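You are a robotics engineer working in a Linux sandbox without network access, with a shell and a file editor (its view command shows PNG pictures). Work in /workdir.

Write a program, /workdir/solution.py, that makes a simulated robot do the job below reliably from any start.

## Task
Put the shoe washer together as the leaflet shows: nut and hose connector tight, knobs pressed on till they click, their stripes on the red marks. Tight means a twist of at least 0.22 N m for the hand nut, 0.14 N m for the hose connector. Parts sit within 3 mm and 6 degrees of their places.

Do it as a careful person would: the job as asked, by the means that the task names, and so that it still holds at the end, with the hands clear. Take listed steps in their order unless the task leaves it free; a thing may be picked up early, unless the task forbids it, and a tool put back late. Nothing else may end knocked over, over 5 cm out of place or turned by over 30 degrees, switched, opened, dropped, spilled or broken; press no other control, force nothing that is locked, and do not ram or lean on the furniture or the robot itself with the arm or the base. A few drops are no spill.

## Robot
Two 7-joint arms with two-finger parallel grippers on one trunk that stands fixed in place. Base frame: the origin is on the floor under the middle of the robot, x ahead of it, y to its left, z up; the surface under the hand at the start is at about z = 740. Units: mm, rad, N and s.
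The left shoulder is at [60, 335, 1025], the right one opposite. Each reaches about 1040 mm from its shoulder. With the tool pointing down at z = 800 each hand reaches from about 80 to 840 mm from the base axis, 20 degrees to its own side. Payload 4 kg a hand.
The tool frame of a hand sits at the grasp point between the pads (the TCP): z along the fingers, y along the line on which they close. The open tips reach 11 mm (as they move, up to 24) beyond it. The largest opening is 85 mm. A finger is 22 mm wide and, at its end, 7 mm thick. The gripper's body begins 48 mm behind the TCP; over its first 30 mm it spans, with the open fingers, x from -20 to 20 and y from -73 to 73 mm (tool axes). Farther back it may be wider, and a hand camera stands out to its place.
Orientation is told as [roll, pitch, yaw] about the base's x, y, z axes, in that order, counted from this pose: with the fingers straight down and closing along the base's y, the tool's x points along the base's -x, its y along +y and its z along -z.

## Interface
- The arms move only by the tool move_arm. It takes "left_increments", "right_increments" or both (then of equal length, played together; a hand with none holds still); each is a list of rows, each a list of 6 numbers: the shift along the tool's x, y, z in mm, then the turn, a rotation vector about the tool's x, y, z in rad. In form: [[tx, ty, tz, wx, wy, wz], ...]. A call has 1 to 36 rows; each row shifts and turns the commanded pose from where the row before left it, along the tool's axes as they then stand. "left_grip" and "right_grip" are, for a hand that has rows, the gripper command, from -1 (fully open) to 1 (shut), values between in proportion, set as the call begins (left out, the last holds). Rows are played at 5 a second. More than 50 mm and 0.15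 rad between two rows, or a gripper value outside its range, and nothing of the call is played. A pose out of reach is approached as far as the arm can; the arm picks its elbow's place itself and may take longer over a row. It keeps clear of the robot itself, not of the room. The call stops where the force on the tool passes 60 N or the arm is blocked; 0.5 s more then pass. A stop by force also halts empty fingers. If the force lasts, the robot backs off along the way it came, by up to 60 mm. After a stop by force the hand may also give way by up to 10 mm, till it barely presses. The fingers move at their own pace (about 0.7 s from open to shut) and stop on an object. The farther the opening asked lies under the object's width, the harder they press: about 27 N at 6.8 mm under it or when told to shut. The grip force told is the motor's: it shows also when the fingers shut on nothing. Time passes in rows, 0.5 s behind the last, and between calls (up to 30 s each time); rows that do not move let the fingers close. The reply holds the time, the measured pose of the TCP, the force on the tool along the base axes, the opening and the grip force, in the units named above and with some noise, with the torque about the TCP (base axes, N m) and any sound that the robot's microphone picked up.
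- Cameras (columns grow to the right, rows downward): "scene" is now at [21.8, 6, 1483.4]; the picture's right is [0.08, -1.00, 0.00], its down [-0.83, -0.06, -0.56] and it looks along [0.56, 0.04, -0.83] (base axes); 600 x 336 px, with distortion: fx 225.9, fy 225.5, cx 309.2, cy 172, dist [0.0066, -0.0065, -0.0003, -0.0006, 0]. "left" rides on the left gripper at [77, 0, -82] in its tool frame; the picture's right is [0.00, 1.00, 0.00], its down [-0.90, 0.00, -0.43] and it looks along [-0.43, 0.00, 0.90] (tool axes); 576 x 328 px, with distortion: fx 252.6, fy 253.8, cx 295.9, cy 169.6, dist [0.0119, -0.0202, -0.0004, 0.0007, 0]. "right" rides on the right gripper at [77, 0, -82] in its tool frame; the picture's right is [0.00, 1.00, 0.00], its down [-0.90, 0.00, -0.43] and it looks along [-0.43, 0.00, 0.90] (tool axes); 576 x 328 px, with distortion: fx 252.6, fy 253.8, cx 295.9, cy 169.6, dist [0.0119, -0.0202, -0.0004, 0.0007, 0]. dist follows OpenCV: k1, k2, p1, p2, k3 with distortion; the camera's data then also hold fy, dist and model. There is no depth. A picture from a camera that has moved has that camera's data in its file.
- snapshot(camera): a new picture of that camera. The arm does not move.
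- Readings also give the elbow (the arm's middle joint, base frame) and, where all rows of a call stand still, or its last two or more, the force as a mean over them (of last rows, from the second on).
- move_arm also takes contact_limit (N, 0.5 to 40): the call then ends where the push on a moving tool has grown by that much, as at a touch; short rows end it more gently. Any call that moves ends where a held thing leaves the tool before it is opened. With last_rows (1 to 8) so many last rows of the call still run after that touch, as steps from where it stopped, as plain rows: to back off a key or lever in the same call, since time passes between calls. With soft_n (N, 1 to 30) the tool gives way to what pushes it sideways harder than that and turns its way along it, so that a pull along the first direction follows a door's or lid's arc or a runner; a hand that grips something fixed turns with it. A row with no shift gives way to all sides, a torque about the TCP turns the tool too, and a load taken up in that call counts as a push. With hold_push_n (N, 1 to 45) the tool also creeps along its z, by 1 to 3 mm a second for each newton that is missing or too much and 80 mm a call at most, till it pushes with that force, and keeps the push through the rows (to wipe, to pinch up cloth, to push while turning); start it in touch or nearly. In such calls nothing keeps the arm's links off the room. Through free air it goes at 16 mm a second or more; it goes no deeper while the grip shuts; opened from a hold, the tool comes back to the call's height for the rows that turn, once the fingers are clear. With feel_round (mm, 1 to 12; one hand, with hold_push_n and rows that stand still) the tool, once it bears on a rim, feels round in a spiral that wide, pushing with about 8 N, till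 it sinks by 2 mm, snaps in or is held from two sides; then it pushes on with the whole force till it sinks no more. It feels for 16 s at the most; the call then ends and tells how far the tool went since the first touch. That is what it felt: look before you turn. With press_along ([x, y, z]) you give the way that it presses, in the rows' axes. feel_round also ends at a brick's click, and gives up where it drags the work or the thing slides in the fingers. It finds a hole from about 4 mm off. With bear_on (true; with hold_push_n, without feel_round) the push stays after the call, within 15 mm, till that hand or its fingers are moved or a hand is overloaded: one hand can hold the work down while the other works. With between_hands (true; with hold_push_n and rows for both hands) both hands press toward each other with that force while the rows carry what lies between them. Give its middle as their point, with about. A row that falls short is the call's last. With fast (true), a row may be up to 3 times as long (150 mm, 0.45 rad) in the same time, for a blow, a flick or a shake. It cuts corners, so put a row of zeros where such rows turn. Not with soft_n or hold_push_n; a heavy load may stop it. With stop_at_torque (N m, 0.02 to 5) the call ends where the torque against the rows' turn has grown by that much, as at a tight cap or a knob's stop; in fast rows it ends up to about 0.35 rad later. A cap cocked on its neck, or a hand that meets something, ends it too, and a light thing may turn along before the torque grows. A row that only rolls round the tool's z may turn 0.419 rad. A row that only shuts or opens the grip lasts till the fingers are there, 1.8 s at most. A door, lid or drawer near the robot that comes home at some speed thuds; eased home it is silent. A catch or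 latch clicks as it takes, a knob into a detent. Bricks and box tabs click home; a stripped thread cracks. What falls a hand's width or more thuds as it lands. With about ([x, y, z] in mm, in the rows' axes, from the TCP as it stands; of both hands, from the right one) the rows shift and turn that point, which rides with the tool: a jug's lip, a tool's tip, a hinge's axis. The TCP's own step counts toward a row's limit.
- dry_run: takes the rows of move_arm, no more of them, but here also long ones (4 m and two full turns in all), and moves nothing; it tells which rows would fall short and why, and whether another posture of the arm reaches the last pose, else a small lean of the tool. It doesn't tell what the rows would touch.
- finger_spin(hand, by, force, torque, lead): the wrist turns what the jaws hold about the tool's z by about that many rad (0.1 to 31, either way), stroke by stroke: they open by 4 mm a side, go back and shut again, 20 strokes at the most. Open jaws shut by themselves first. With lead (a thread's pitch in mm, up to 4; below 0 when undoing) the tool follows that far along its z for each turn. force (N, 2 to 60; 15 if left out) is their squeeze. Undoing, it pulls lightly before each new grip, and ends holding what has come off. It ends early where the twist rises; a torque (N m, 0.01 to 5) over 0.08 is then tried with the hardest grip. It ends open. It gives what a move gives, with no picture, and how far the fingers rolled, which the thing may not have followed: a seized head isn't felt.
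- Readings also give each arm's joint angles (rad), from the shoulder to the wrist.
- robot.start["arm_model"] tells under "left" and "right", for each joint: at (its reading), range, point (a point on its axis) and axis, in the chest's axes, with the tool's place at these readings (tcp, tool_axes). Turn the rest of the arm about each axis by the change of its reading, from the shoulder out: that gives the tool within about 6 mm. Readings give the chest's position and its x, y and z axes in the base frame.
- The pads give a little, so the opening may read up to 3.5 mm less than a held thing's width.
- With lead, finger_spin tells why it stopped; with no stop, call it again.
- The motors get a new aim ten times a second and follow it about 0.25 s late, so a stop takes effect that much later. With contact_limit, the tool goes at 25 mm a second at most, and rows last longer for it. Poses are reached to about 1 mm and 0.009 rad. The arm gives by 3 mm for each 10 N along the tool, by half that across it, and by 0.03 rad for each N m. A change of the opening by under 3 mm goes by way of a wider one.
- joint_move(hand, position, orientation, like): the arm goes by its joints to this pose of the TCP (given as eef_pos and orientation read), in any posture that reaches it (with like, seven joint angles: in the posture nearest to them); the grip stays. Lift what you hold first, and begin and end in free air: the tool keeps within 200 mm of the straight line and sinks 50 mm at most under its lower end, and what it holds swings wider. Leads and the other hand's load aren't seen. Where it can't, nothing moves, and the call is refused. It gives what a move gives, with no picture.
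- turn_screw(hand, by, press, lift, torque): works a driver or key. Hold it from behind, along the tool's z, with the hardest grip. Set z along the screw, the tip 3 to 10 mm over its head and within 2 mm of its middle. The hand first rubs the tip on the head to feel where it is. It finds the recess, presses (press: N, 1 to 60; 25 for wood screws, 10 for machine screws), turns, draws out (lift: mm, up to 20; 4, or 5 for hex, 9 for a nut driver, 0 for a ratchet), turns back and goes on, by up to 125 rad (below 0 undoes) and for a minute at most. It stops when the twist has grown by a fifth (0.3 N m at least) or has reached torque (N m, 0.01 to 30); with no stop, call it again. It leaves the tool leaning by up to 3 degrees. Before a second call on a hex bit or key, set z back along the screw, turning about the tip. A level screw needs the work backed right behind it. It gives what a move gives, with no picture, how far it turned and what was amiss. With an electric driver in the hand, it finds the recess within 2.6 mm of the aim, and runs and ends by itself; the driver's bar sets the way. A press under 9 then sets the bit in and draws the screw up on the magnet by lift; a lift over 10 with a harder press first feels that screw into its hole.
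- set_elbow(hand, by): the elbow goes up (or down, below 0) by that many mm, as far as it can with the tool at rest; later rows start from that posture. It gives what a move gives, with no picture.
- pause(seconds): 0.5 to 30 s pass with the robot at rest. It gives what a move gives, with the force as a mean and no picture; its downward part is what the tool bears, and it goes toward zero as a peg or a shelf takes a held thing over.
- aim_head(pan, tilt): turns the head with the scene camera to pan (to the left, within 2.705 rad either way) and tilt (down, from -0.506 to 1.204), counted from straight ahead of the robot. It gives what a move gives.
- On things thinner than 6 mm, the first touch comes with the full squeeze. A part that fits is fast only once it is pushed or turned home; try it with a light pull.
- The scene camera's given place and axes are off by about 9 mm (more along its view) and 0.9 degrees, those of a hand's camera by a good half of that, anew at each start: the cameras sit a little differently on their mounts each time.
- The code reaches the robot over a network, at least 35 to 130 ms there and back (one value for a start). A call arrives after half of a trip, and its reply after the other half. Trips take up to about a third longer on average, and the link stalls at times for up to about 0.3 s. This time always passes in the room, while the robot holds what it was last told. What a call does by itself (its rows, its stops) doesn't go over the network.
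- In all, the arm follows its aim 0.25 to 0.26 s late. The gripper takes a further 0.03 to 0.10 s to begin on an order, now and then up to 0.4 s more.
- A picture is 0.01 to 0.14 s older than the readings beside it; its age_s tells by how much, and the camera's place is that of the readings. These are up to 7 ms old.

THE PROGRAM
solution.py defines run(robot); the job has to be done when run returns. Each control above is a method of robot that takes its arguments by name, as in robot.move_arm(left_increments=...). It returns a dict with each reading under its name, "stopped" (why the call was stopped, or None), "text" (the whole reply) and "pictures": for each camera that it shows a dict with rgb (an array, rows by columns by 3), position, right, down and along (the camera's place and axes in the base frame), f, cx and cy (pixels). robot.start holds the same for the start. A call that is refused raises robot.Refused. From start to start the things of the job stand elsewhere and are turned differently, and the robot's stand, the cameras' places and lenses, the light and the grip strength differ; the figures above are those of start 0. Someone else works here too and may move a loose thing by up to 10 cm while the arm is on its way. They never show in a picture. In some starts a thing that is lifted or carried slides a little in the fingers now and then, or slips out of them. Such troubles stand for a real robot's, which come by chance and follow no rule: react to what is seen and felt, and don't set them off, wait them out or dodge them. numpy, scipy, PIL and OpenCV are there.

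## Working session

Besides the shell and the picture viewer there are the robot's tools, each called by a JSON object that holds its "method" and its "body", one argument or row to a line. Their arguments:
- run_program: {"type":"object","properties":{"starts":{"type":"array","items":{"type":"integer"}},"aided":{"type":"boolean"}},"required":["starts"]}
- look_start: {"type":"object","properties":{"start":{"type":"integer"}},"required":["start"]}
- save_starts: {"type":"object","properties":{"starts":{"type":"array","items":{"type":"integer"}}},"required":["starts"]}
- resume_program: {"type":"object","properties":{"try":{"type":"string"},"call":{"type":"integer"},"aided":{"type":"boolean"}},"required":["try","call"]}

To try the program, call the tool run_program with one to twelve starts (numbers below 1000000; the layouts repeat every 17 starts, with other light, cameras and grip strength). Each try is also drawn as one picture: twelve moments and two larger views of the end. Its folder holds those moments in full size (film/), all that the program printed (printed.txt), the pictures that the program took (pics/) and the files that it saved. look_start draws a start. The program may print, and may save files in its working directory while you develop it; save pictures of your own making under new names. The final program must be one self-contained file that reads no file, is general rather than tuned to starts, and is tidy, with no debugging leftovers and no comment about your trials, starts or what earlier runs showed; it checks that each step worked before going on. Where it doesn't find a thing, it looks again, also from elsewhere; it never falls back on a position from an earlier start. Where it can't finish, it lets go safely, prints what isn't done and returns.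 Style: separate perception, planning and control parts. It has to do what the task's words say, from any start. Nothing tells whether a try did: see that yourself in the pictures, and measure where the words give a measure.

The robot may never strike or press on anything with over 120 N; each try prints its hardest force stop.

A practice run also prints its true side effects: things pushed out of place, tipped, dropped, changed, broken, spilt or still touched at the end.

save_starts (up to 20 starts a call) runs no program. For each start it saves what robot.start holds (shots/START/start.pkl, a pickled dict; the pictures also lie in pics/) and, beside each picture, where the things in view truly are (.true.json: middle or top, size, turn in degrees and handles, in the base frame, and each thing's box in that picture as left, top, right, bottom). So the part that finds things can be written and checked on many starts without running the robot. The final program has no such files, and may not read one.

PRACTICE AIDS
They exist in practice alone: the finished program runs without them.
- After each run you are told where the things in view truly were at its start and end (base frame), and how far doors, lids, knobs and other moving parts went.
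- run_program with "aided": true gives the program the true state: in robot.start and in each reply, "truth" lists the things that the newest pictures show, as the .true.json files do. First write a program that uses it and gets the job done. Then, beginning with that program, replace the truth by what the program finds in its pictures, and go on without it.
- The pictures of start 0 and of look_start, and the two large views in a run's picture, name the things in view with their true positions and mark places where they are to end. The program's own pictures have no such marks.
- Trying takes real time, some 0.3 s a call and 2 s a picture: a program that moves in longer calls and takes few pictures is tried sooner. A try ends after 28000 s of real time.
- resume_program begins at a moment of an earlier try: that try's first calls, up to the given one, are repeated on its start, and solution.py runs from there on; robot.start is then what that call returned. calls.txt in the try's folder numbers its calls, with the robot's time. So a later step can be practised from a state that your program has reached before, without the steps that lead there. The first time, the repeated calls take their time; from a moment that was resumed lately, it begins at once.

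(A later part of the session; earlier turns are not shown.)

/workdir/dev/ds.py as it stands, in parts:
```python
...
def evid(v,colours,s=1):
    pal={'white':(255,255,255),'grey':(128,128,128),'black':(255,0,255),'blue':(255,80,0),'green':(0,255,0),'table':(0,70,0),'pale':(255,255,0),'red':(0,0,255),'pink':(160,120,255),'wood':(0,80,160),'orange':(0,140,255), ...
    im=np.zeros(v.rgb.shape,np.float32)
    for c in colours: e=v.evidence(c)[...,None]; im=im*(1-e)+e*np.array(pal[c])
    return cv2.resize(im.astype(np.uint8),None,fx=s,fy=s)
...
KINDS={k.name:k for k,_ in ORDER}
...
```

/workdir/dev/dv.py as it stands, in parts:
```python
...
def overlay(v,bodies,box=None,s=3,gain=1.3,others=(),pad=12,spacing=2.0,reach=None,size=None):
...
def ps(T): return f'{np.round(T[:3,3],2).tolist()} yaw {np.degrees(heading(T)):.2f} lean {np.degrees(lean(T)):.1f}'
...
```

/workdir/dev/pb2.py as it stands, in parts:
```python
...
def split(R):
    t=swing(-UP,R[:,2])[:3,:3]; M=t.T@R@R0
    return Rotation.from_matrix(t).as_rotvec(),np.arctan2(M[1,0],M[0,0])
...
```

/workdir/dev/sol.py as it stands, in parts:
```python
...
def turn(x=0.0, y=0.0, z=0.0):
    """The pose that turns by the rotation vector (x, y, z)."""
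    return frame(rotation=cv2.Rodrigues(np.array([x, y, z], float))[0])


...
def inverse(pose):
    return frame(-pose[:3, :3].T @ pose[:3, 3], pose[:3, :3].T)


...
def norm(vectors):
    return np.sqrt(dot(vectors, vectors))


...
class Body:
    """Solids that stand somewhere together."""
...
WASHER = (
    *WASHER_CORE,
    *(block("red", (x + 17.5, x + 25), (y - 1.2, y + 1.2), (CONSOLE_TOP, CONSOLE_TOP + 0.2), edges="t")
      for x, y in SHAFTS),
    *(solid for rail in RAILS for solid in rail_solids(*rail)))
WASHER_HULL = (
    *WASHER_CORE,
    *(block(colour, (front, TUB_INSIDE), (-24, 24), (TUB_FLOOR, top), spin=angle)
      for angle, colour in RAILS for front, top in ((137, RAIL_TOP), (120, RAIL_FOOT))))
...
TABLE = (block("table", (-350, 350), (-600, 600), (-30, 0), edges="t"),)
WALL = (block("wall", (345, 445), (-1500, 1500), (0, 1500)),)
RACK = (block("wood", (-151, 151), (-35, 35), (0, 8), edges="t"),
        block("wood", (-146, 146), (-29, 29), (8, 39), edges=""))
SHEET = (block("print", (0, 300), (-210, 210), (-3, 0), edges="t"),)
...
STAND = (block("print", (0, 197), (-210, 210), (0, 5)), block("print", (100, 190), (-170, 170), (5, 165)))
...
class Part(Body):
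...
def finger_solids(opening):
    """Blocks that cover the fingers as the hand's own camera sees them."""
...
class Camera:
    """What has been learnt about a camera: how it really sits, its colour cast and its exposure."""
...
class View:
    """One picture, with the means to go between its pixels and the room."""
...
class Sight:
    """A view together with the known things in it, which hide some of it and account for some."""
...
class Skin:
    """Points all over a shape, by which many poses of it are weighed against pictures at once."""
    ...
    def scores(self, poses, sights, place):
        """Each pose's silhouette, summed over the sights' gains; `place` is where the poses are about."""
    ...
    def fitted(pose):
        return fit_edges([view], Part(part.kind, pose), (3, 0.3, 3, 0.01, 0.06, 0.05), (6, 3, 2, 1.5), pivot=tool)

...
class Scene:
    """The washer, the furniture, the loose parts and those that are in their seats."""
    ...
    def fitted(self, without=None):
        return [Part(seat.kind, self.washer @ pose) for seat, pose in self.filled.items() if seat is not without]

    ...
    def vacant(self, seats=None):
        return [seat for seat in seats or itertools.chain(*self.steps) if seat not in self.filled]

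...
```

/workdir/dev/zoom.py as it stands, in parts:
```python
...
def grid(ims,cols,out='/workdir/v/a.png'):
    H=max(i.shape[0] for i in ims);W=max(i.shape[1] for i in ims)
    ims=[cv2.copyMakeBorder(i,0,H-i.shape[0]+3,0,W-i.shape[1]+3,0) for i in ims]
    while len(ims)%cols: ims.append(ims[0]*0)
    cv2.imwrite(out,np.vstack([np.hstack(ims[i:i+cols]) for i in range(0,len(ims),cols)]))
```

```bash
cd /workdir; cut -c1-260 runs/013_start0/printed.txt | head -170
```

```text
t42 c18 p3 calibrated @[483.4, 6.6, 740.0] yaw -13.1 lean 0 share=0.33
t66 c28 p6 calibrated @[474.5, 13.5, 740.0] yaw -2.1 lean 0 share=0.34
t87 c37 p9 calibrated @[450.2, -0.4, 740.0] yaw -0.0 lean 0 share=0.98
t141 c75 p21 calibrated @[450.3, -0.1, 740.0] yaw -0.1 lean 0 share=0.94
t167 c99 p29 orient @[450.3, -0.2, 740.0] yaw 179.9 lean 0 share=0.92 mounts=[[-0.34 -0.74 6.68 -0.65 0.45 -0.51] [-0.27 -0.95 0.23 0.32 -0.09 -0.20]]
t167 c99 p29 found wall brush @[324.9, 496.6, 740.0] yaw -10.5 lean 0 m=[0.89 5.58 0.85]
t167 c99 p29 found wall brush @[552.6, -230.1, 740.0] yaw -32.5 lean 0 m=[0.90 4.71 0.71]
t167 c99 p29 found wall brush @[415.5, 527.5, 740.0] yaw 36.7 lean 0 m=[0.89 5.00 0.84]
t167 c99 p29 found wall brush @[365.4, -466.2, 740.0] yaw 175.4 lean 0 m=[0.88 2.29 0.64]
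t167 c99 p29 found wall brush @[289.9, -409.7, 753.3] yaw -89.6 lean 0 m=[0.83 2.00 0.83]
t167 c99 p29 found wall brush @[581.6, 200.6, 740.0] yaw -111.1 lean 0 m=[0.56 3.48 0.81]
t167 c99 p29 found lint filter @[719.4, -445.1, 740.0] yaw 16.5 lean 0 m=[0.79 2.37 0.86]
t167 c99 p29 found black brush ring @[447.8, -232.0, 740.0] yaw -167.2 lean 0 m=[0.87 5.39 1.00]
t167 c99 p29 found orange brush ring @[706.4, -254.5, 740.0] yaw -92.6 lean 0 m=[0.90 4.84 1.00]
t167 c99 p29 found yellow brush ring @[291.4, -239.4, 740.0] yaw -126.3 lean 0 m=[0.87 5.52 0.96]
t167 c99 p29 found wash disc @[354.7, 258.6, 740.0] yaw -178.8 lean 0 m=[0.93 3.79 0.97]
t167 c99 p29 found hand nut @[621.3, 325.3, 740.0] yaw 36.2 lean 0 m=[0.73 5.50 0.94]
t167 c99 p29 found soap cup @[448.2, -326.3, 740.0] yaw 172.7 lean 0 m=[0.89 3.90 0.98]
t167 c99 p29 found hose connector @[560.2, -325.5, 740.0] yaw 172.2 lean 0 m=[0.83 5.00 0.96]
t167 c99 p29 found knob @[609.4, 517.4, 740.0] yaw 38.3 lean 0 m=[0.87 6.93 0.86]
t167 c99 p29 found knob @[334.3, -341.6, 740.0] yaw -2.2 lean 0 m=[0.85 3.98 0.94]
t167 c99 p29 found spacer @[760.6, 37.4, 740.0] yaw -130.5 lean 0 m=[0.69 3.00 0.83]
t167 c99 p29 found spacer @[492.9, 232.2, 740.0] yaw -99.9 lean 0 m=[0.79 5.52 1.00]
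t167 c99 p29 SEARCH  missing=[lint filter] place=None
t217 c113 p33 weak wall brush @[581.6, 200.6, 740.0] yaw -111.1 lean 0 overlap=0.17 views=1.08
t217 c113 p33 found wall brush @[289.9, -409.7, 753.3] yaw -89.6 lean 0 m=[0.83 2.00 0.83]
t217 c113 p33 found lint filter @[649.5, 195.1, 740.0] yaw 89.1 lean 0 m=[0.55 4.52 0.82]
t217 c113 p33 SEARCH  missing=[wall brush] place=None
t257 c137 p41 weak spacer @[760.6, 37.4, 740.0] yaw -130.5 lean 0 overlap=0.37 views=1.87
t257 c137 p41 found wall brush @[580.6, 199.7, 740.0] yaw -111.0 lean 0 m=[0.65 6.00 0.79]
t274 c142 p41 plan wash disc @[347.5, 258.4, 778.0] yaw 1.2 lean 153 side=right cost=2.52 slant=27.00 opening=67.50 seat=[0.00 0.00 64.00] way=slide
t274 c143 p42 confirm wash disc @[355.0, 257.9, 740.0] yaw -176.4 lean 0 share=0.99 overlap=0.81 views=0.98 moved=[-0.29 0.71 0.00 -0.00 0.00 2.45]
t282 c148 p42 grip  blocked=False opening=43.70 width=45.50 F=[0.14 -0.26 0.24] M=[0.05 -0.11 -0.05] off=[-0.38 0.65 -1.32 0.20 -0.01 -0.05]
t291 c153 p43 held wash disc  share=0.97 slip=[0.09 0.20 0.34 -0.34 -0.33 0.00] doubt=[0.16 0.10 0.10 0.09 0.17 0.09] slant=26.99 drop=26.70 w=43.70
t291 c153 p43 washer  share=1.00 moved=[-0.37 0.21 0.05] doubt=[0.04 0.04 0.02]
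t302 c157 p43 lower  to=25.70 at=26.60 touched=False F=[0.56 -0.28 -1.17] M=[-0.03 0.02 -0.01] off=[-0.10 0.38 26.60 0.05 -0.05 -0.25]
t306 c160 p44 washer  share=1.00 moved=[-0.04 0.20 0.06] doubt=[0.04 0.04 0.03]
t306 c160 p44 seated wash disc  share=1.00 overlap=0.98 views=0.95 error=[0.18 -0.17 0.20 0.81]
t312 c162 p44 plan black brush ring @[447.8, -232.0, 780.7] yaw -62.2 lean 180 side=right cost=0.93 slant=0.00 opening=62.00 seat=[0.00 0.00 94.00] way=slide
t312 c163 p45 confirm black brush ring @[448.2, -232.1, 740.0] yaw -169.9 lean 0 share=1.00 overlap=0.91 views=1.00 moved=[-0.39 0.16 0.00 0.00 -0.00 -2.74]
t321 c169 p45 grip  blocked=False opening=41.30 width=40 F=[-0.21 -0.13 0.05] M=[-0.03 -0.01 -0.04] off=[-0.36 -0.57 -0.60 0.06 0.00 0.07]
t329 c174 p46 held black brush ring  share=0.37 slip=[1.30 -0.09 -0.80 -0.00 0.19 0.23] doubt=[1.00 0.17 1.23 0.54 2.30 1.49] slant=0.26 drop=52.24 w=41.30
t329 c174 p46 washer  share=0.99 moved=[0.54 0.04 0.03] doubt=[0.04 0.05 0.03]
t339 c179 p46 lower  to=51.24 at=51.68 touched=False F=[0.13 -2.40 0.17] M=[-0.02 -0.04 0.00] off=[-0.05 1.46 51.68 0.37 -0.20 -0.05]
t343 c182 p47 washer  share=0.94 moved=[0.40 -0.11 0.04] doubt=[0.04 0.05 0.03]
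t343 c182 p47 seated black brush ring  share=1.00 overlap=0.91 views=0.85 error=[0.26 -0.03 0.00 0.16]
t360 c187 p47 plan spacer @[492.9, 232.2, 766.3] yaw 35.1 lean 180 side=left cost=0.78 slant=0.00 opening=56.70 seat=[0.00 0.00 124.00] way=slide
t360 c188 p48 confirm spacer @[492.9, 232.3, 740.0] yaw -96.9 lean 0 share=0.84 overlap=0.61 views=1.00 moved=[-0.15 -0.04 0.00 -0.00 0.00 2.91]
t370 c195 p48 grip  blocked=False opening=35.30 width=34.70 F=[0.02 -0.03 -0.05] M=[-0.01 0.01 -0.02] off=[-0.86 0.27 -0.26 0.00 -0.11 0.05]
t378 c200 p49 held spacer  share=0.80 slip=[-0.50 -0.14 0.37 0.07 0.31 0.01] doubt=[0.16 0.10 0.24 0.32 0.32 2.02] slant=0.16 drop=33.71 w=35.30
t378 c200 p49 washer  share=1.00 moved=[0.20 -0.23 0.01] doubt=[0.06 0.05 0.03]
t385 c203 p49 lower  to=32.71 at=33.71 touched=False F=[0.28 -0.11 -0.13] M=[-0.01 0.03 0.00] off=[-0.88 0.21 33.71 -0.04 0.06 0.07]
t388 c206 p50 washer  share=0.99 moved=[0.11 0.13 -0.01] doubt=[0.05 0.04 0.03]
t388 c206 p50 seated spacer  share=0.97 overlap=0.86 views=0.74 error=[-0.62 0.47 0.11 0.01]
t401 c210 p50 plan orange brush ring @[706.4, -254.5, 780.7] yaw 12.4 lean 180 side=right cost=0.21 slant=0.00 opening=62.00 seat=[0.00 0.00 140.00] way=slide
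t401 c211 p51 confirm orange brush ring @[707.1, -254.4, 740.0] yaw -95.5 lean 0 share=0.97 overlap=0.92 views=1.00 moved=[-0.15 0.71 0.00 0.00 0.00 -2.89]
t412 c219 p51 grip  blocked=False opening=41.00 width=40 F=[-0.03 -0.06 -0.03] M=[-0.01 0.00 0.02] off=[-0.59 0.02 -0.30 0.17 -0.11 0.19]
t415 c221 p51 STOP @[707.7, -254.9, 850.9] yaw 9.3 lean 180 text=time: 415.1 left_eef_pos: [311.8, 545.0, 1155.3] left_orientation: [0.002, 0.196, -3.142] left_ft_force: [-0.2, 0.2, 0.3] left_wrist_torque: [0.05, -0.03, 0.0] left_opening: 44.1 left_grasp_force
Trying again: the orange brush ring left the fingers.
t415 c221 p51 SEARCH  missing=[orange brush ring] place=[707.70 -254.90 850.90]
t426 c230 p54 found orange brush ring @[707.8, -255.2, 740.0] yaw 0.3 lean 0 m=[0.89 2.99 1.00]
t434 c232 p54 plan orange brush ring @[707.8, -255.2, 780.7] yaw -74.7 lean 180 side=right cost=0.21 slant=0.00 opening=62.00 seat=[0.00 0.00 140.00] way=slide
t434 c233 p55 confirm orange brush ring @[707.2, -255.5, 740.0] yaw -0.9 lean 0 share=0.97 overlap=0.89 views=1.00 moved=[-0.57 -0.36 0.00 -0.00 -0.00 -1.26]
t443 c239 p55 grip  blocked=False opening=40.90 width=40 F=[-0.02 0.15 0.30] M=[0.00 -0.01 -0.01] off=[-0.13 0.41 -1.00 -0.40 0.29 -0.31]
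t452 c244 p56 held orange brush ring  share=0.80 slip=[-0.54 0.09 1.92 -0.12 0.12 1.15] doubt=[0.47 0.13 0.83 0.51 0.95 1.26] slant=0.29 drop=8.50 w=40.90
t452 c244 p56 washer  share=1.00 moved=[0.17 -0.18 0.04] doubt=[0.04 0.05 0.02]
t462 c249 p56 lower  to=-1.00 at=-0.14 touched=True F=[-4.53 -1.55 4.21] M=[-0.03 0.13 0.02] off=[-0.01 0.05 -0.14 0.17 0.01 0.06]
t466 c252 p57 washer  share=0.93 moved=[0.35 0.05 0.04] doubt=[0.04 0.05 0.03]
t466 c252 p57 seated orange brush ring  share=1.00 overlap=0.90 views=0.88 error=[0.07 -0.20 -0.18 0.40]
t481 c256 p57 plan spacer @[756.8, 39.2, 768.3] yaw -25.5 lean 166 side=left cost=1.24 slant=14.00 opening=56.70 seat=[0.00 0.00 170.00] way=slide
t481 c257 p58 confirm spacer @[760.9, 37.3, 740.0] yaw -121.5 lean 0 share=0.90 overlap=0.82 views=1.00 moved=[-0.13 0.32 0.00 0.00 -0.00 8.98]
t489 c262 p58 grip  blocked=False opening=35.50 width=34.70 F=[0.01 -0.13 -0.06] M=[0.03 0.00 -0.02] off=[-0.08 -0.34 -0.11 -0.08 -0.02 0.33]
t497 c267 p59 held spacer  share=0.90 slip=[-0.27 -0.17 0.82 0.13 0.23 -0.18] doubt=[0.17 0.13 0.21 0.40 0.37 1.67] slant=13.81 drop=0.00 w=35.50
t497 c267 p59 washer  share=0.99 moved=[0.06 -0.05 -0.00] doubt=[0.04 0.04 0.03]
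t506 c272 p59 lower  to=-1.00 at=-0.38 touched=False F=[0.11 0.08 0.16] M=[0.00 0.02 0.01] off=[0.49 -0.01 -0.38 0.06 -0.08 -0.03]
t509 c275 p60 washer  share=1.00 moved=[0.16 0.10 0.01] doubt=[0.04 0.04 0.03]
t509 c275 p60 seated spacer  share=0.93 overlap=0.81 views=0.81 error=[0.70 -0.11 0.24 1.28]
t521 c279 p60 plan yellow brush ring @[295.4, -239.9, 782.7] yaw -6.3 lean 166 side=right cost=0.59 slant=14.00 opening=62.00 seat=[0.00 0.00 186.00] way=slide
t521 c280 p61 confirm yellow brush ring @[291.5, -239.4, 740.0] yaw -124.2 lean 0 share=0.97 overlap=0.91 views=1.00 moved=[-0.07 0.06 0.00 0.00 0.00 2.15]
t528 c285 p61 grip  blocked=False opening=40.20 width=40 F=[0.02 -0.06 0.11] M=[-0.01 0.00 0.03] off=[-0.79 0.37 -0.23 0.01 -0.04 0.25]
t537 c290 p62 held yellow brush ring  share=0.96 slip=[-1.24 0.22 2.43 -0.23 -0.29 0.86] doubt=[0.50 0.13 0.82 0.41 0.55 0.91] slant=14.10 drop=0.00 w=40.20
t537 c290 p62 washer  share=0.98 moved=[0.24 0.28 -0.02] doubt=[0.06 0.05 0.03]
t545 c295 p62 lower  to=-1.00 at=-1.11 touched=False F=[-0.22 -0.84 -0.26] M=[-0.04 0.01 -0.03] off=[0.37 -0.72 -1.11 0.10 0.15 -0.12]
t548 c298 p63 washer  share=0.94 moved=[0.15 0.55 0.01] doubt=[0.06 0.05 0.03]
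t548 c298 p63 seated yellow brush ring  share=1.00 overlap=0.92 views=0.96 error=[-0.02 -0.12 -1.32 0.01]
t559 c302 p63 plan hand nut @[621.3, 325.3, 765.5] yaw 6.2 lean 180 side=left cost=0.09 slant=0.00 opening=67.00 seat=[0.00 0.00 216.00] way=screw
t559 c303 p64 confirm hand nut @[622.0, 325.3, 740.0] yaw 32.0 lean 0 share=0.93 overlap=0.92 views=1.00 moved=[0.56 -0.40 0.00 0.00 0.00 -4.13]
t567 c308 p64 grip  blocked=False opening=44.80 width=45 F=[-0.05 -0.09 -0.13] M=[-0.03 0.01 0.00] off=[-0.15 -0.90 -0.73 -0.11 -0.11 -0.09]
t575 c313 p65 held hand nut  share=0.85 slip=[-1.56 -0.06 1.95 -0.08 -0.60 -0.48] doubt=[0.14 0.10 0.19 0.30 0.31 0.32] slant=0.23 drop=0.00 w=44.80
t575 c313 p65 washer  share=0.99 moved=[0.33 0.04 0.01] doubt=[0.05 0.05 0.02]
t581 c318 p65 lower  to=0 at=11.81 touched=True F=[0.10 0.10 0.40] M=[0.03 0.01 -0.02] off=[-0.42 -0.53 11.81 -0.38 0.20 -0.01]
t582 c321 p65 thread  low=-2.20 high=2.20 height=11.71
t586 c322 p65 stroke  resisted=False angle=-2.20 height=11.28 z=11.13 F=[-0.40 0.60 -0.90] M=[0.00 -0.02 -0.01] w=44.80
t604 c326 p65 stroke  resisted=False angle=-2.20 height=10.40 z=11.32 F=[-0.80 -2.80 -0.20] M=[-0.06 0.05 -0.01] w=42.90
t621 c330 p65 stroke  resisted=False angle=-2.20 height=9.53 z=10.52 F=[-1.50 -0.20 0.20] M=[-0.05 0.02 0.01] w=45.40
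t632 c334 p65 STOP @[450.1, 0.6, 995.9] yaw 67.4 lean 179 text=time: 631.8 left_eef_pos: [450.1, 0.6, 995.9] left_orientation: [-0.002, 0.014, -1.965] left_ft_force: [-1.7, -0.6, -0.8] left_wrist_torque: [0.0, 0.05, 0.02] left_opening: 43.2 left_grasp_force: 4
Trying again: stopped in row 4 (left hand): the held thing left the tool; the commanded pose is now the measured one.
t633 c335 p65 SEARCH  missing=[hand nut] place=[450.10 0.60 995.90]
t633 c335 p65 SEARCH  missing=[hand nut] place=[450.10 0.60 995.90]
t658 c345 p67 weak wall brush @[580.6, 199.7, 740.0] yaw -111.0 lean 0 overlap=0.10 views=0.82
t658 c345 p67 found wall brush @[289.9, -409.7, 753.3] yaw -89.6 lean 0 m=[0.83 2.00 0.83]
t658 c345 p67 SEARCH  missing=[wall brush hand nut] place=[450.10 0.60 995.90]
t690 c369 p75 found wall brush @[581.3, 199.4, 740.0] yaw -111.5 lean 0 m=[0.80 2.51 0.84]
t690 c369 p75 found hand nut @[259.9, 721.6, 740.0] yaw 82.1 lean 0 m=[0.66 1.86 0.38]
t699 c371 p75 plan hand nut @[259.9, 721.6, 765.5] yaw 52.1 lean 180 side=left cost=0.09 slant=0.00 opening=67.00 seat=[0.00 0.00 216.00] way=screw
t699 c372 p76 confirm hand nut @[263.2, 724.4, 740.0] yaw 91.5 lean 0 share=0.45 overlap=0.54 views=1.00 moved=[3.30 -2.95 -0.00 -0.00 0.00 9.42]
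t709 c378 p78 reassess hand nut @[221.1, 698.8, 755.1] yaw 156.0 lean 64 share=0.27 overlap=0.43 moved=[47.47 1.93]
t709 c378 p78 SEARCH  missing=[hand nut] place=[259.87 721.58 751.50]
t721 c387 p81 SEARCH  missing=[hand nut] place=[259.87 721.58 751.50]
t745 c397 p83 weak wall brush @[581.3, 199.4, 740.0] yaw -111.5 lean 0 overlap=0.13 views=0.86
t745 c397 p83 found wall brush @[289.9, -409.7, 753.3] yaw -89.6 lean 0 m=[0.83 2.00 0.83]
t745 c397 p83 SEARCH  missing=[wall brush hand nut] place=[259.87 721.58 751.50]
t779 c421 p91 found wall brush @[581.3, 199.5, 740.0] yaw -112.4 lean 0 m=[0.80 2.54 0.86]
t779 c421 p91 SEARCH  missing=[hand nut] place=[259.87 721.58 751.50]
t815 c444 p98 SEARCH  missing=[hand nut] place=[259.87 721.58 751.50]
t862 c474 p107 SEARCH  missing=[hand nut] place=[259.87 721.58 751.50]
t901 c498 p114 SEARCH  missing=[hand nut] place=[259.87 721.58 751.50]
Trying again: the hand nut wasn't where it had been.
t908 c499 p114 SEARCH  missing=[hand nut] place=[216.20 -530.90 1082.10]
t923 c508 p117 SEARCH  missing=[hand nut] place=[216.20 -530.90 1082.10]
t940 c516 p119 weak wall brush @[581.3, 199.5, 740.0] yaw -112.4 lean 0 overlap=0.11 views=0.86
t940 c516 p119 found wall brush @[289.9, -409.7, 753.3] yaw -89.6 lean 0 m=[0.83 2.00 0.83]
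t940 c516 p119 SEARCH  missing=[wall brush hand nut] place=[216.20 -530.90 1082.10]
t972 c540 p127 found wall brush @[581.2, 199.7, 740.0] yaw -112.1 lean 0 m=[0.79 2.54 0.80]
t972 c540 p127 found hand nut @[452.6, -11.3, 957.3] yaw -176.2 lean 0 m=[0.84 1.00 0.89]
t987 c548 p129 reassess hand nut @[450.4, -0.1, 960.8] yaw -88.2 lean 0 share=0.98 overlap=0.57 moved=[11.96 1.54]
t992 c550 p129 plan hand nut @[450.4, -0.1, 986.2] yaw 151.8 lean 180 side=right cost=0.09 slant=0.00 opening=67.00 seat=[0.00 0.00 216.00] way=screw
t992 c551 p130 confirm hand nut @[450.3, -0.1, 960.4] yaw -88.2 lean 0 share=0.93 overlap=0.79 views=1.00 moved=[-0.03 -0.05 -0.32 -0.00 0.00 -0.09]
t1000 c556 p130 grip  blocked=False opening=45.40 width=45 F=[-0.10 0.22 0.24] M=[0.01 0.02 -0.06] off=[-0.67 -0.25 0.11 0.00 0.11 -0.06]
Trying again: the hand nut is held fast.
t1002 c558 p130 SEARCH  missing=[hand nut] place=[450.90 -0.60 986.00]
t1002 c558 p130 SEARCH  missing=[hand nut] place=[450.90 -0.60 986.00]
t1021 c566 p132 weak wall brush @[581.2, 199.7, 740.0] yaw -112.1 lean 0 overlap=0.10 views=0.87
t1021 c566 p132 found wall brush @[289.9, -409.7, 753.3] yaw -89.6 lean 0 m=[0.83 2.00 0.83]
t1021 c566 p132 SEARCH  missing=[wall brush hand nut] place=[450.90 -0.60 986.00]
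t1052 c590 p140 found wall brush @[581.3, 199.4, 740.0] yaw -111.2 lean 0 m=[0.67 3.16 0.71]
t1052 c590 p140 found hand nut @[261.2, 717.8, 740.0] yaw 115.6 lean 0 m=[0.67 1.96 0.54]
t1063 c592 p140 plan hand nut @[261.2, 717.8, 765.5] yaw 85.6 lean 180 side=left cost=0.09 slant=0.00 opening=67.00 seat=[0.00 0.00 216.00] way=screw
t1063 c593 p141 confirm hand nut @[261.0, 715.3, 740.0] yaw 108.6 lean 0 share=0.13 overlap=0.16 views=1.00 moved=[-2.25 1.23 -0.00 0.00 -0.00 -7.01]
t1073 c599 p143 reassess hand nut @[244.9, 722.8, 761.4] yaw -67.1 lean 114 share=0.36 overlap=0.31 moved=[27.30 2.93]
t1073 c599 p143 SEARCH  missing=[hand nut] place=[261.15 717.82 751.50]
t1086 c608 p146 SEARCH  missing=[hand nut] place=[261.15 717.82 751.50]
t1111 c618 p148 weak wall brush @[581.3, 199.4, 740.0] yaw -111.2 lean 0 overlap=0.10 views=0.82
t1111 c618 p148 found wall brush @[289.9, -409.7, 753.3] yaw -89.6 lean 0 m=[0.83 2.00 0.83]
t1111 c618 p148 SEARCH  missing=[wall brush hand nut] place=[261.15 717.82 751.50]
t1142 c642 p156 found wall brush @[585.0, 199.2, 736.8] yaw -115.5 lean 1 m=[0.66 3.42 0.66]
t1142 c642 p156 found hand nut @[459.8, -55.7, 939.7] yaw -168.4 lean 0 m=[0.79 0.80 0.55]
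Trying again: the hand nut wasn't where it had been.
t1160 c651 p158 reassess hand nut @[454.9, -23.6, 807.3] yaw -159.8 lean 0 share=0.00 overlap=0.00 moved=[136.29 0.15]
t1160 c651 p158 found hand nut @[449.8, 2.4, 952.9] yaw 103.9 lean 0 m=[0.60 2.00 0.63]
t1175 c659 p160 reassess hand nut @[456.9, -1.5, 981.3] yaw 125.9 lean 88 share=0.47 overlap=0.49 moved=[29.61 1.68]
t1186 c662 p160 plan hand nut @[435.9, -18.9, 991.8] yaw 47.2 lean 129 side=left cost=2.20 slant=51.23 opening=67.00 seat=[0.00 0.00 216.00] way=screw
t1186 c663 p161 confirm hand nut @[457.2, -0.2, 980.4] yaw 130.2 lean 89 share=0.49 overlap=0.26 views=1.00 moved=[-0.55 1.02 -1.09 1.80 -1.39 1.19]
t1204 c672 p163 reassess hand nut @[448.4, 6.7, 967.7] yaw -148.6 lean 95 share=0.47 overlap=0.57 moved=[17.99 1.13]
Trying again: the hand nut wasn't where it had been.
t1212 c675 p163 plan hand nut @[455.4, -20.9, 974.6] yaw 110.5 lean 121 side=right cost=2.89 slant=58.57 opening=67.00 seat=[0.00 0.00 216.00] way=screw
t1212 c676 p164 confirm hand nut @[448.2, 6.0, 967.5] yaw -153.7 lean 93 share=0.41 overlap=0.41 views=1.00 moved=[-0.08 0.42 0.64 -0.90 2.42 -3.16]
t1220 c682 p166 reassess hand nut @[450.3, -0.1, 960.5] yaw -43.5 lean 0 share=0.98 overlap=0.59 moved=[10.09 2.99]
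Trying again: the hand nut wasn't where it had been.
t1233 c686 p166 plan hand nut @[450.3, -0.1, 986.0] yaw -88.5 lean 180 side=right cost=0.09 slant=0.00 opening=67.00 seat=[0.00 0.00 216.00] way=screw
t1233 c687 p167 confirm hand nut @[450.2, -0.2, 960.3] yaw -43.9 lean 0 share=0.90 overlap=0.84 views=1.00 moved=[0.00 -0.08 -0.20 -0.00 0.00 -0.37]
t1240 c692 p167 grip  blocked=False opening=42.00 width=45 F=[-1.79 -0.46 0.33] M=[-0.03 -0.05 0.01] off=[-0.30 0.21 -0.71 -0.11 -0.29 0.03]
Trying again: the hand nut is held fast.
t1244 c695 p167 SEARCH  missing=[hand nut] place=[451.00 0.20 986.30]
t1244 c695 p167 SEARCH  missing=[hand nut] place=[451.00 0.20 986.30]
t1263 c703 p169 SEARCH  missing=[hand nut] place=[451.00 0.20 986.30]
t1294 c727 p177 found hand nut @[258.0, 723.7, 740.0] yaw 168.9 lean 0 m=[0.66 1.85 0.48]
t1307 c730 p177 plan hand nut @[258.0, 723.7, 765.5] yaw 138.9 lean 180 side=left cost=0.09 slant=0.00 opening=67.00 seat=[0.00 0.00 216.00] way=screw
t1307 c731 p178 confirm hand nut @[257.9, 725.1, 740.0] yaw 167.7 lean 0 share=0.13 overlap=0.00 views=1.00 moved=[0.37 -1.40 -0.00 0.00 0.00 -1.20]
t1315 c737 p180 reassess hand nut @[239.0, 723.0, 770.9] yaw 111.6 lean 120 share=0.31 overlap=0.31 moved=[36.27 2.12]
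```

View /workdir/runs/013_start0/film.png

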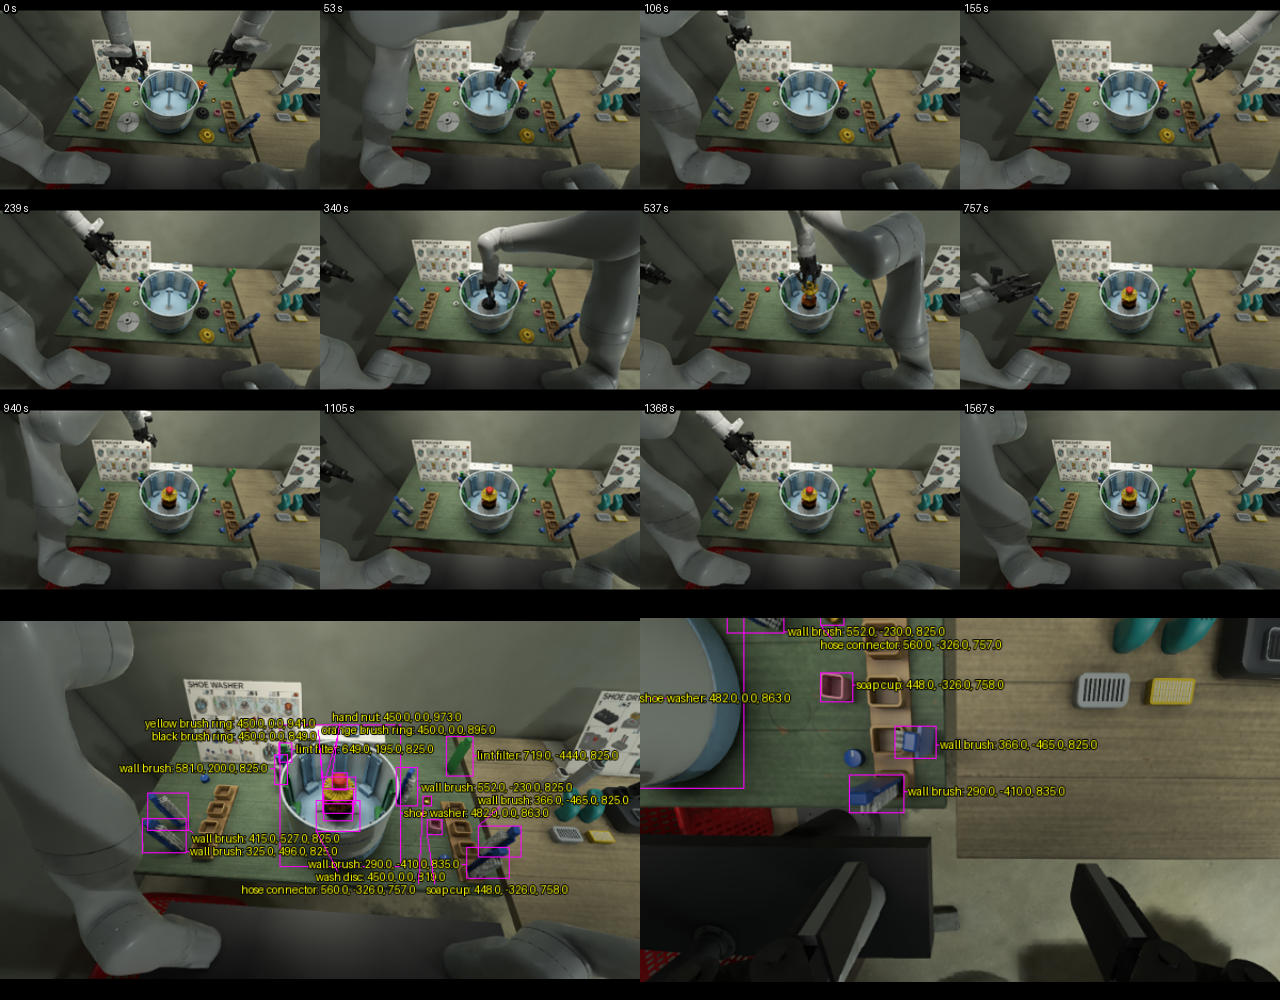

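```bash
cd /workdir; cat dev/dv.py; ls runs/013_start0 runs/013_start0/pics | head -30; stat -c '%y %n' runs/013_start0/solution.py runs/013_start0/printed.txt runs/013_start0/log.pkl; sed -n 1,60p runs/013_start0/calls.txt | tr '\n' ';'
```

```text
from sol import *
import glob,json,pickle,time
from zoom import grid
def rundir(run): return glob.glob(f'/workdir/runs/{int(run):03d}_*')[0]
def loadv(run,cams=None):
    cams=cams or {c:Camera() for c in ('left','right','scene')}; out={}
    for f in sorted(glob.glob(f'{rundir(run)}/pics/*.json')):
        if 'true' in f: continue
        p=json.load(open(f)); p['rgb']=cv2.imread(f[:-4]+'png')[:,:,::-1].copy()
        n,c=f.split('/')[-1][:-5].split('_'); n=int(n)
        v=View(p,cams[c],shift(*-np.array({'left':(0.1,0.27,-1.6),'right':(1.14,-0.23,-0.5),'scene':(0,0,0)}[c]))@frame(p['position'],np.array([p[k] for k in ('right','down','along')]).T)@inverse(CAMERA_ON_TOOL)); v.name=f'{n}{c[0]}'; v.side=c; out[n if n else c]=v
    return out,cams
def overlay(v,bodies,box=None,s=3,gain=1.3,others=(),pad=12,spacing=2.0,reach=None,size=None):
    Es=[Edges(v,b,others,spacing) for b in bodies]
    if box is None:
        px=np.vstack([v.project(b.corners()) for b in bodies]); lo=np.clip(px.min(0)-pad,0,v.size-20).astype(int); hi=np.clip(px.max(0)+pad,lo+10,v.size).astype(int); box=(*lo,*hi)
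    if box=='all': box=(0,0,*v.size)
    x0,y0,x1,y1=box
    if size: s=size/max(x1-x0,y1-y0)
    M=np.array([[s,0,(0.5-x0)*s-0.5],[0,s,(0.5-y0)*s-0.5]],float)
    im=cv2.warpAffine(v.rgb[:,:,::-1].copy(),M,(int((x1-x0)*s),int((y1-y0)*s)),flags=cv2.INTER_CUBIC)
    im=np.clip(255*(np.maximum(im,0)/255.)**(1/gain),0,255).astype(np.uint8)
    T=lambda p:tuple(np.round(((np.array(p)-[x0,y0]+0.5)*s-0.5)*16).astype(int).tolist())
    for E in Es:
        if not E.count: continue
        for p,t in zip(E.pixels,E.tangent): cv2.line(im,T(p-t*.4),T(p+t*.4),(255,0,255),1,cv2.LINE_AA,4)
        if reach:
            E.measure(reach)
            for p,w in zip(E.found,E.weight):
                if w>.1: cv2.circle(im,T(p),12,(0,255,255),-1,cv2.LINE_AA,4)
    cv2.putText(im,getattr(v,'name',''),(2,12),0,.45,(0,255,255),1)
    return im
def ps(T): return f'{np.round(T[:3,3],2).tolist()} yaw {np.degrees(heading(T)):.2f} lean {np.degrees(lean(T)):.1f}'
def fitdims(views,make,params,free,pose,spreads,cameras=(),iters=6,others=(),reaches=None,spacing=2.0):
    """offline: fit shape parameters too (edge points follow the solids' corners)"""
    params=dict(params)
    for it in range(iters):
        solids=make(params)
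        reach=(reaches or [3,2,2,2,1.5,1.5,1.5,1.5,1.5])[it]
        pose=fit_edges(views,Body(solids,pose),spreads,(reach,),others=others,cameras=cameras).pose
        if reach>2: continue
        gs=[g for g in (Edges(v,Body(solids,pose),others,spacing) for v in views) if g.count]
        for g in gs: g.measure(reach)
        def dense(sol,eye):
            return [s.edge_points(eye,0.1) for s in sol]
        from scipy.spatial import cKDTree
        D=[]
        for g in gs:
            eye=apply(inverse(pose),g.view.eye); base=dense(solids,eye)
            own=np.concatenate([np.full(len(p),i) for i,(p,_) in enumerate(base)]); P=np.vstack([p for p,_ in base])
            d0,i0=cKDTree(P).query(g.local); dl=[]
            for k in free:
                q=dict(params); q[k]+=0.3; alt=dense(make(q),eye); d=np.zeros_like(g.local)
                for i in np.unique(own[i0]):
                    m=own[i0]==i
                    if len(alt[i][0])==len(base[i][0]) and np.allclose(alt[i][0],base[i][0]): continue
                    _,j=cKDTree(alt[i][0]).query(g.local[m]); dd=alt[i][0][j]-P[i0[m]]; t=alt[i][1][j]; d[m]=(dd-t*dot(dd,t)[:,None])/0.3
                dl.append(d)
            D.append(np.array(dl))
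        pv=frame(pose[:3,3]); nc=6+6*len(cameras)
        def mis(step):
            out=[]; mounts={id(c):nudge(step[6*n:]) for n,c in enumerate(cameras,1)}
            for g,d in zip(gs,D):
                T=inverse(g.view.pose@mounts.get(id(g.view.camera),np.eye(4)))@pv@nudge(step)@inverse(pv)@pose
                out.append(dot(g.view.pixels(apply(T,g.local+np.tensordot(step[nc:],d,1)))-g.found,g.normal))
            return np.concatenate(out)
        sp=np.r_[spreads,np.tile([6,6,6,.015,.015,.015],len(cameras)),np.full(len(free),1.)]
        w=np.concatenate([g.weight for g in gs])
        st,sd=solve(mis,w,sp,np.zeros(len(sp)),0.4)
        pose=pv@nudge(st)@inverse(pv)@pose
        for n,c in enumerate(cameras,1): c.mount=c.mount@nudge(st[6*n:])
        for k,d in zip(free,st[nc:]): params[k]+=d
    print({k:(round(float(params[k]),2),round(float(e),2)) for k,e in zip(free,sd[nc:])},ps(pose),'share',np.mean((abs(mis(st))<.7)&(w>.15)).round(2))
    return params,pose
runs/013_start0:
calls.txt
film
film.png
log.pkl
pics
printed.txt
solution.py

runs/013_start0/pics:
000_left.json
000_left.png
000_right.json
000_right.png
000_scene.json
000_scene.png
013_left.json
013_left.png
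017_left.json
017_left.png
020_left.json
020_left.png
026_left.json
026_left.png
030_left.json
030_left.png
033_left.json
033_left.png
038_left.json
038_left.png
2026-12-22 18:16:16.174781933 +0000 runs/013_start0/solution.py
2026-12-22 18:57:31.311280198 +0000 runs/013_start0/printed.txt
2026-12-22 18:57:19.339279761 +0000 runs/013_start0/log.pkl
1 0.7 s dry_run;2 8.5 s move_arm;3 10.8 s move_arm;4 11.0 s dry_run;5 18.8 s move_arm;6 21.0 s move_arm;7 21.2 s dry_run;8 29.1 s move_arm;9 30.3 s move_arm;10 30.4 s snapshot;11 30.6 s dry_run;12 38.1 s move_arm;13 38.2 s snapshot;14 38.4 s dry_run;15 42.4 s move_arm;16 42.5 s snapshot;17 44.9 s dry_run;18 52.8 s move_arm;19 53.6 s move_arm;20 53.7 s snapshot;21 54.0 s dry_run;22 61.2 s move_arm;23 61.3 s snapshot;24 61.5 s dry_run;25 65.5 s move_arm;26 65.6 s snapshot;27 68.0 s dry_run;28 74.7 s move_arm;29 74.8 s snapshot;30 75.0 s dry_run;31 82.3 s move_arm;32 82.4 s snapshot;33 82.6 s dry_run;34 86.6 s move_arm;35 86.7 s snapshot;36 87.5 s dry_run;37 90.2 s move_arm;38 90.3 s snapshot;39 90.5 s dry_run;40 93.0 s move_arm;41 93.1 s snapshot;42 93.3 s dry_run;43 95.7 s move_arm;44 95.9 s snapshot;45 96.1 s dry_run;46 99.9 s move_arm;47 100.2 s snapshot;48 100.4 s dry_run;49 102.8 s move_arm;50 102.9 s snapshot;51 103.1 s dry_run;52 106.2 s move_arm;53 106.3 s snapshot;54 106.5 s dry_run;55 109.1 s move_arm;56 109.2 s snapshot;57 109.4 s dry_run;58 111.8 s move_arm;59 111.9 s snapshot;60 112.2 s dry_run;
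```

```bash
cd /workdir/dev; cat > jl.py <<'EOF'
from ds import *
def rdir(run,start=None): return glob.glob(f'/workdir/runs/{int(run):03d}_start{"*" if start is None else start}')[0]
class Log:
    def __init__(s,run,start=None):
        s.d=rdir(run,start); s.log=pickle.load(open(s.d+'/log.pkl','rb'))
        s.fs=[f for f in sorted(glob.glob(s.d+'/pics/*.json'),key=lambda f:int(f.split('/')[-1].split('_')[0])) if '/000_' not in f and 'true' not in f]
        s.fs=s.fs[len(s.fs)-len(s.log):] if len(s.fs)>len(s.log) else s.fs
    def view(s,p,cam=None):
        """p counts from 1, as in the notes"""
        e=s.log[p-1]; f=s.fs[p-1]; pic=json.load(open(f)); pic['rgb']=cv2.imread(f[:-4]+'png')[:,:,::-1].copy()
        v=View(pic,cam or Camera(*e['camera']),e['pose'],[Body(finger_solids(round(e['opening'])),e['pose'])]); v.name=f"{p}{e['side'][0]} {e['tag']}"; v.side=e['side']; v.tool=e['pose']; return v
    def views(s,ps,at=None):
        """with the cameras as they were at picture `at`"""
        cams={}
        for e in s.log[:at or max(ps)]: cams[e['side']]=Camera(*e['camera'])
        return [s.view(p,cams[s.log[p-1]['side']]) for p in ps]
    def scene(s,p):
        e=s.log[p-1]; sc=Scene(e['washer'])
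        if e['table'] is not None:
            sc.table=Body(TABLE,e['table']); sc.furniture=[Body(k,q) for k,q in zip((WALL,SHEET,STAND,RACK,RACK),e['furniture'])]
        sc.loose=[Part(KINDS[k],q) for k,q in e['loose']]
        for k,q in e['fitted']:
            loc=inverse(e['washer'])@q
            seat=min((t for t in sc.vacant() if t.kind is KINDS[k]),key=lambda t:norm((t.pose-loc)[:3,3])); sc.filled[seat]=loc
        return sc
    def load(s,p):
        e=s.log[p-1]; return e['load'] and Part(KINDS[e['load'][0]],e['pose']@e['load'][1])
    def show(s,ps,s_=1,cols=3,gain=1.3,draw=True,box='all'):
        ims=[]
        for p in ps:
            sc=s.scene(p); b=[Body(WASHER,sc.washer),*sc.loose,*sc.fitted(),*([s.load(p)] if s.load(p) else [])] if draw else []
            ims.append(overlay(s.view(p),b,box,s_,gain))
        grid(ims,cols)
EOF
cat > t1.py <<'EOF'
from jl import *
L=Log(13); print(len(L.fs),len(L.log))
L.show([1,2,3,4,5,6,7,8,9],0.8)
for p in (1,4,7,10): print(ps(L.log[p-1]['washer']))
EOF
python3 t1.py
```

```text
222 222
[448.0, 10.26, 740.0] yaw 176.50 lean 0.0
[449.97, -12.67, 740.0] yaw 178.01 lean 0.0
[452.49, 8.22, 740.0] yaw 0.50 lean 0.0
[450.24, -0.36, 740.0] yaw -0.01 lean 0.0
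```

View /workdir/v/a.png

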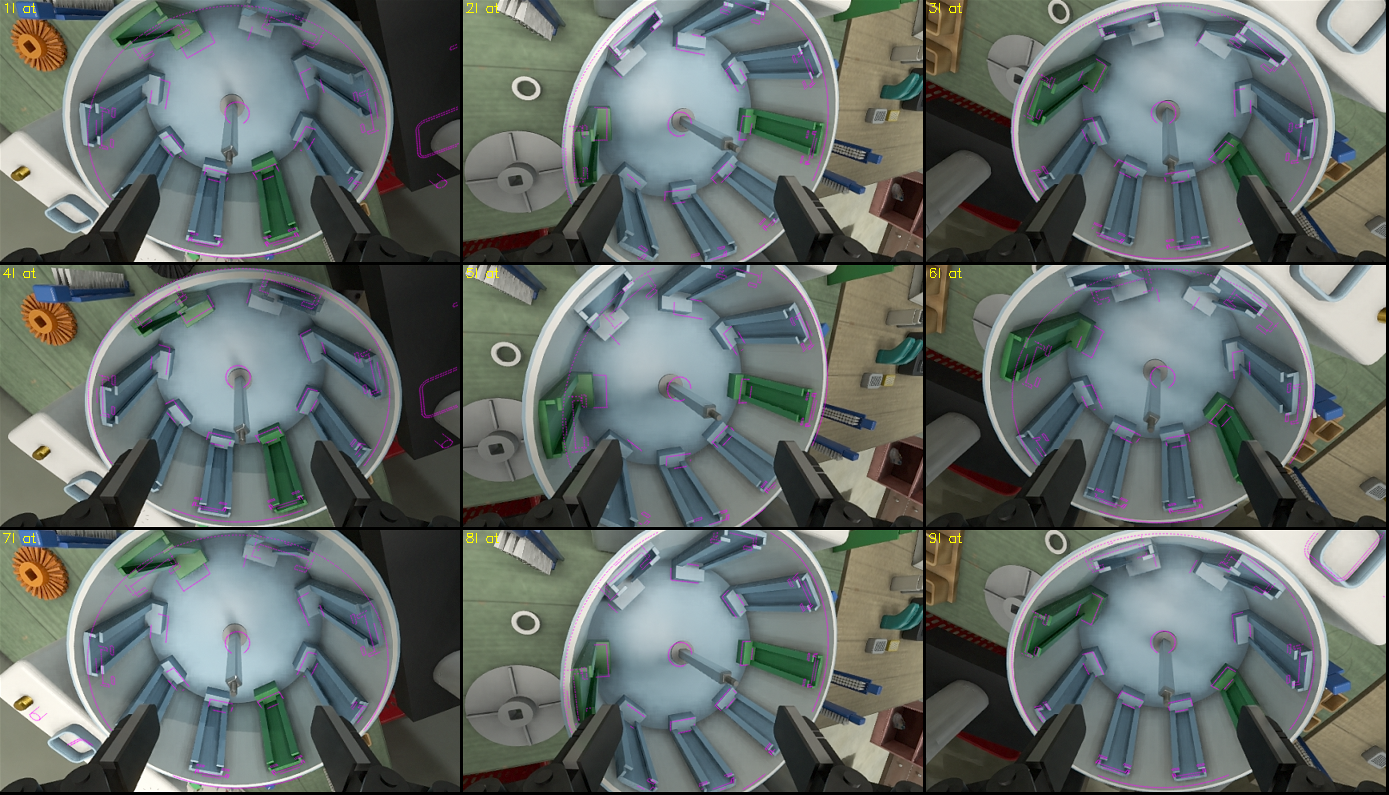

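```bash
cd /workdir/dev; cat > t2.py <<'EOF'
from jl import *
L=Log(13)
vs=L.views(range(7,30)); W=L.log[28]['washer']; print(ps(W))
sights=[Sight(v) for v in vs]
poses=np.array([W,W@turn(z=np.pi)])
sk=Skin(WASHER_HULL)
print({c:int((sk.colours==c).sum()) for c in set(sk.colours)})
for s in sights: print(s.view.name,sk.scores(poses,[s],W[:3,3]))
print(vs[0].camera.cast,vs[0].camera.level)
grid([evid(v,['white','pale','green','table'],0.6) for v in vs[:12]]+[overlay(v,[],'all',0.6) for v in vs[:12]],4)
EOF
python3 t2.py
```

```text
[450.34, -0.11, 740.02] yaw -0.10 lean 0.0
{np.str_('green'): 44, np.str_('pale'): 244, np.str_('brass'): 2, np.str_('white'): 33}
7l at [2.46 2.3 ]
8l at [2.49 2.32]
9l at [2.91 2.22]
10l at [0.02 0.  ]
11l at [0.86 0.33]
12l at [1.11 1.45]
13l at [0. 0.]
14l at [0. 0.]
15l at [0. 0.]
16l at [0. 0.]
17l at [0. 0.]
18l at [0. 0.]
19r at [2.86 2.19]
20r at [2.12 2.92]
21r at [3.42 2.18]
22r at [1.03 0.71]
23r at [1.51 2.25]
24r at [0.01 0.12]
25r at [ 0.15 -0.03]
26r at [0.35 0.21]
27r at [0. 0.]
28r at [0. 0.]
29r at [0. 0.]
[ 0.01 -0.03] 4.325802434198699
```

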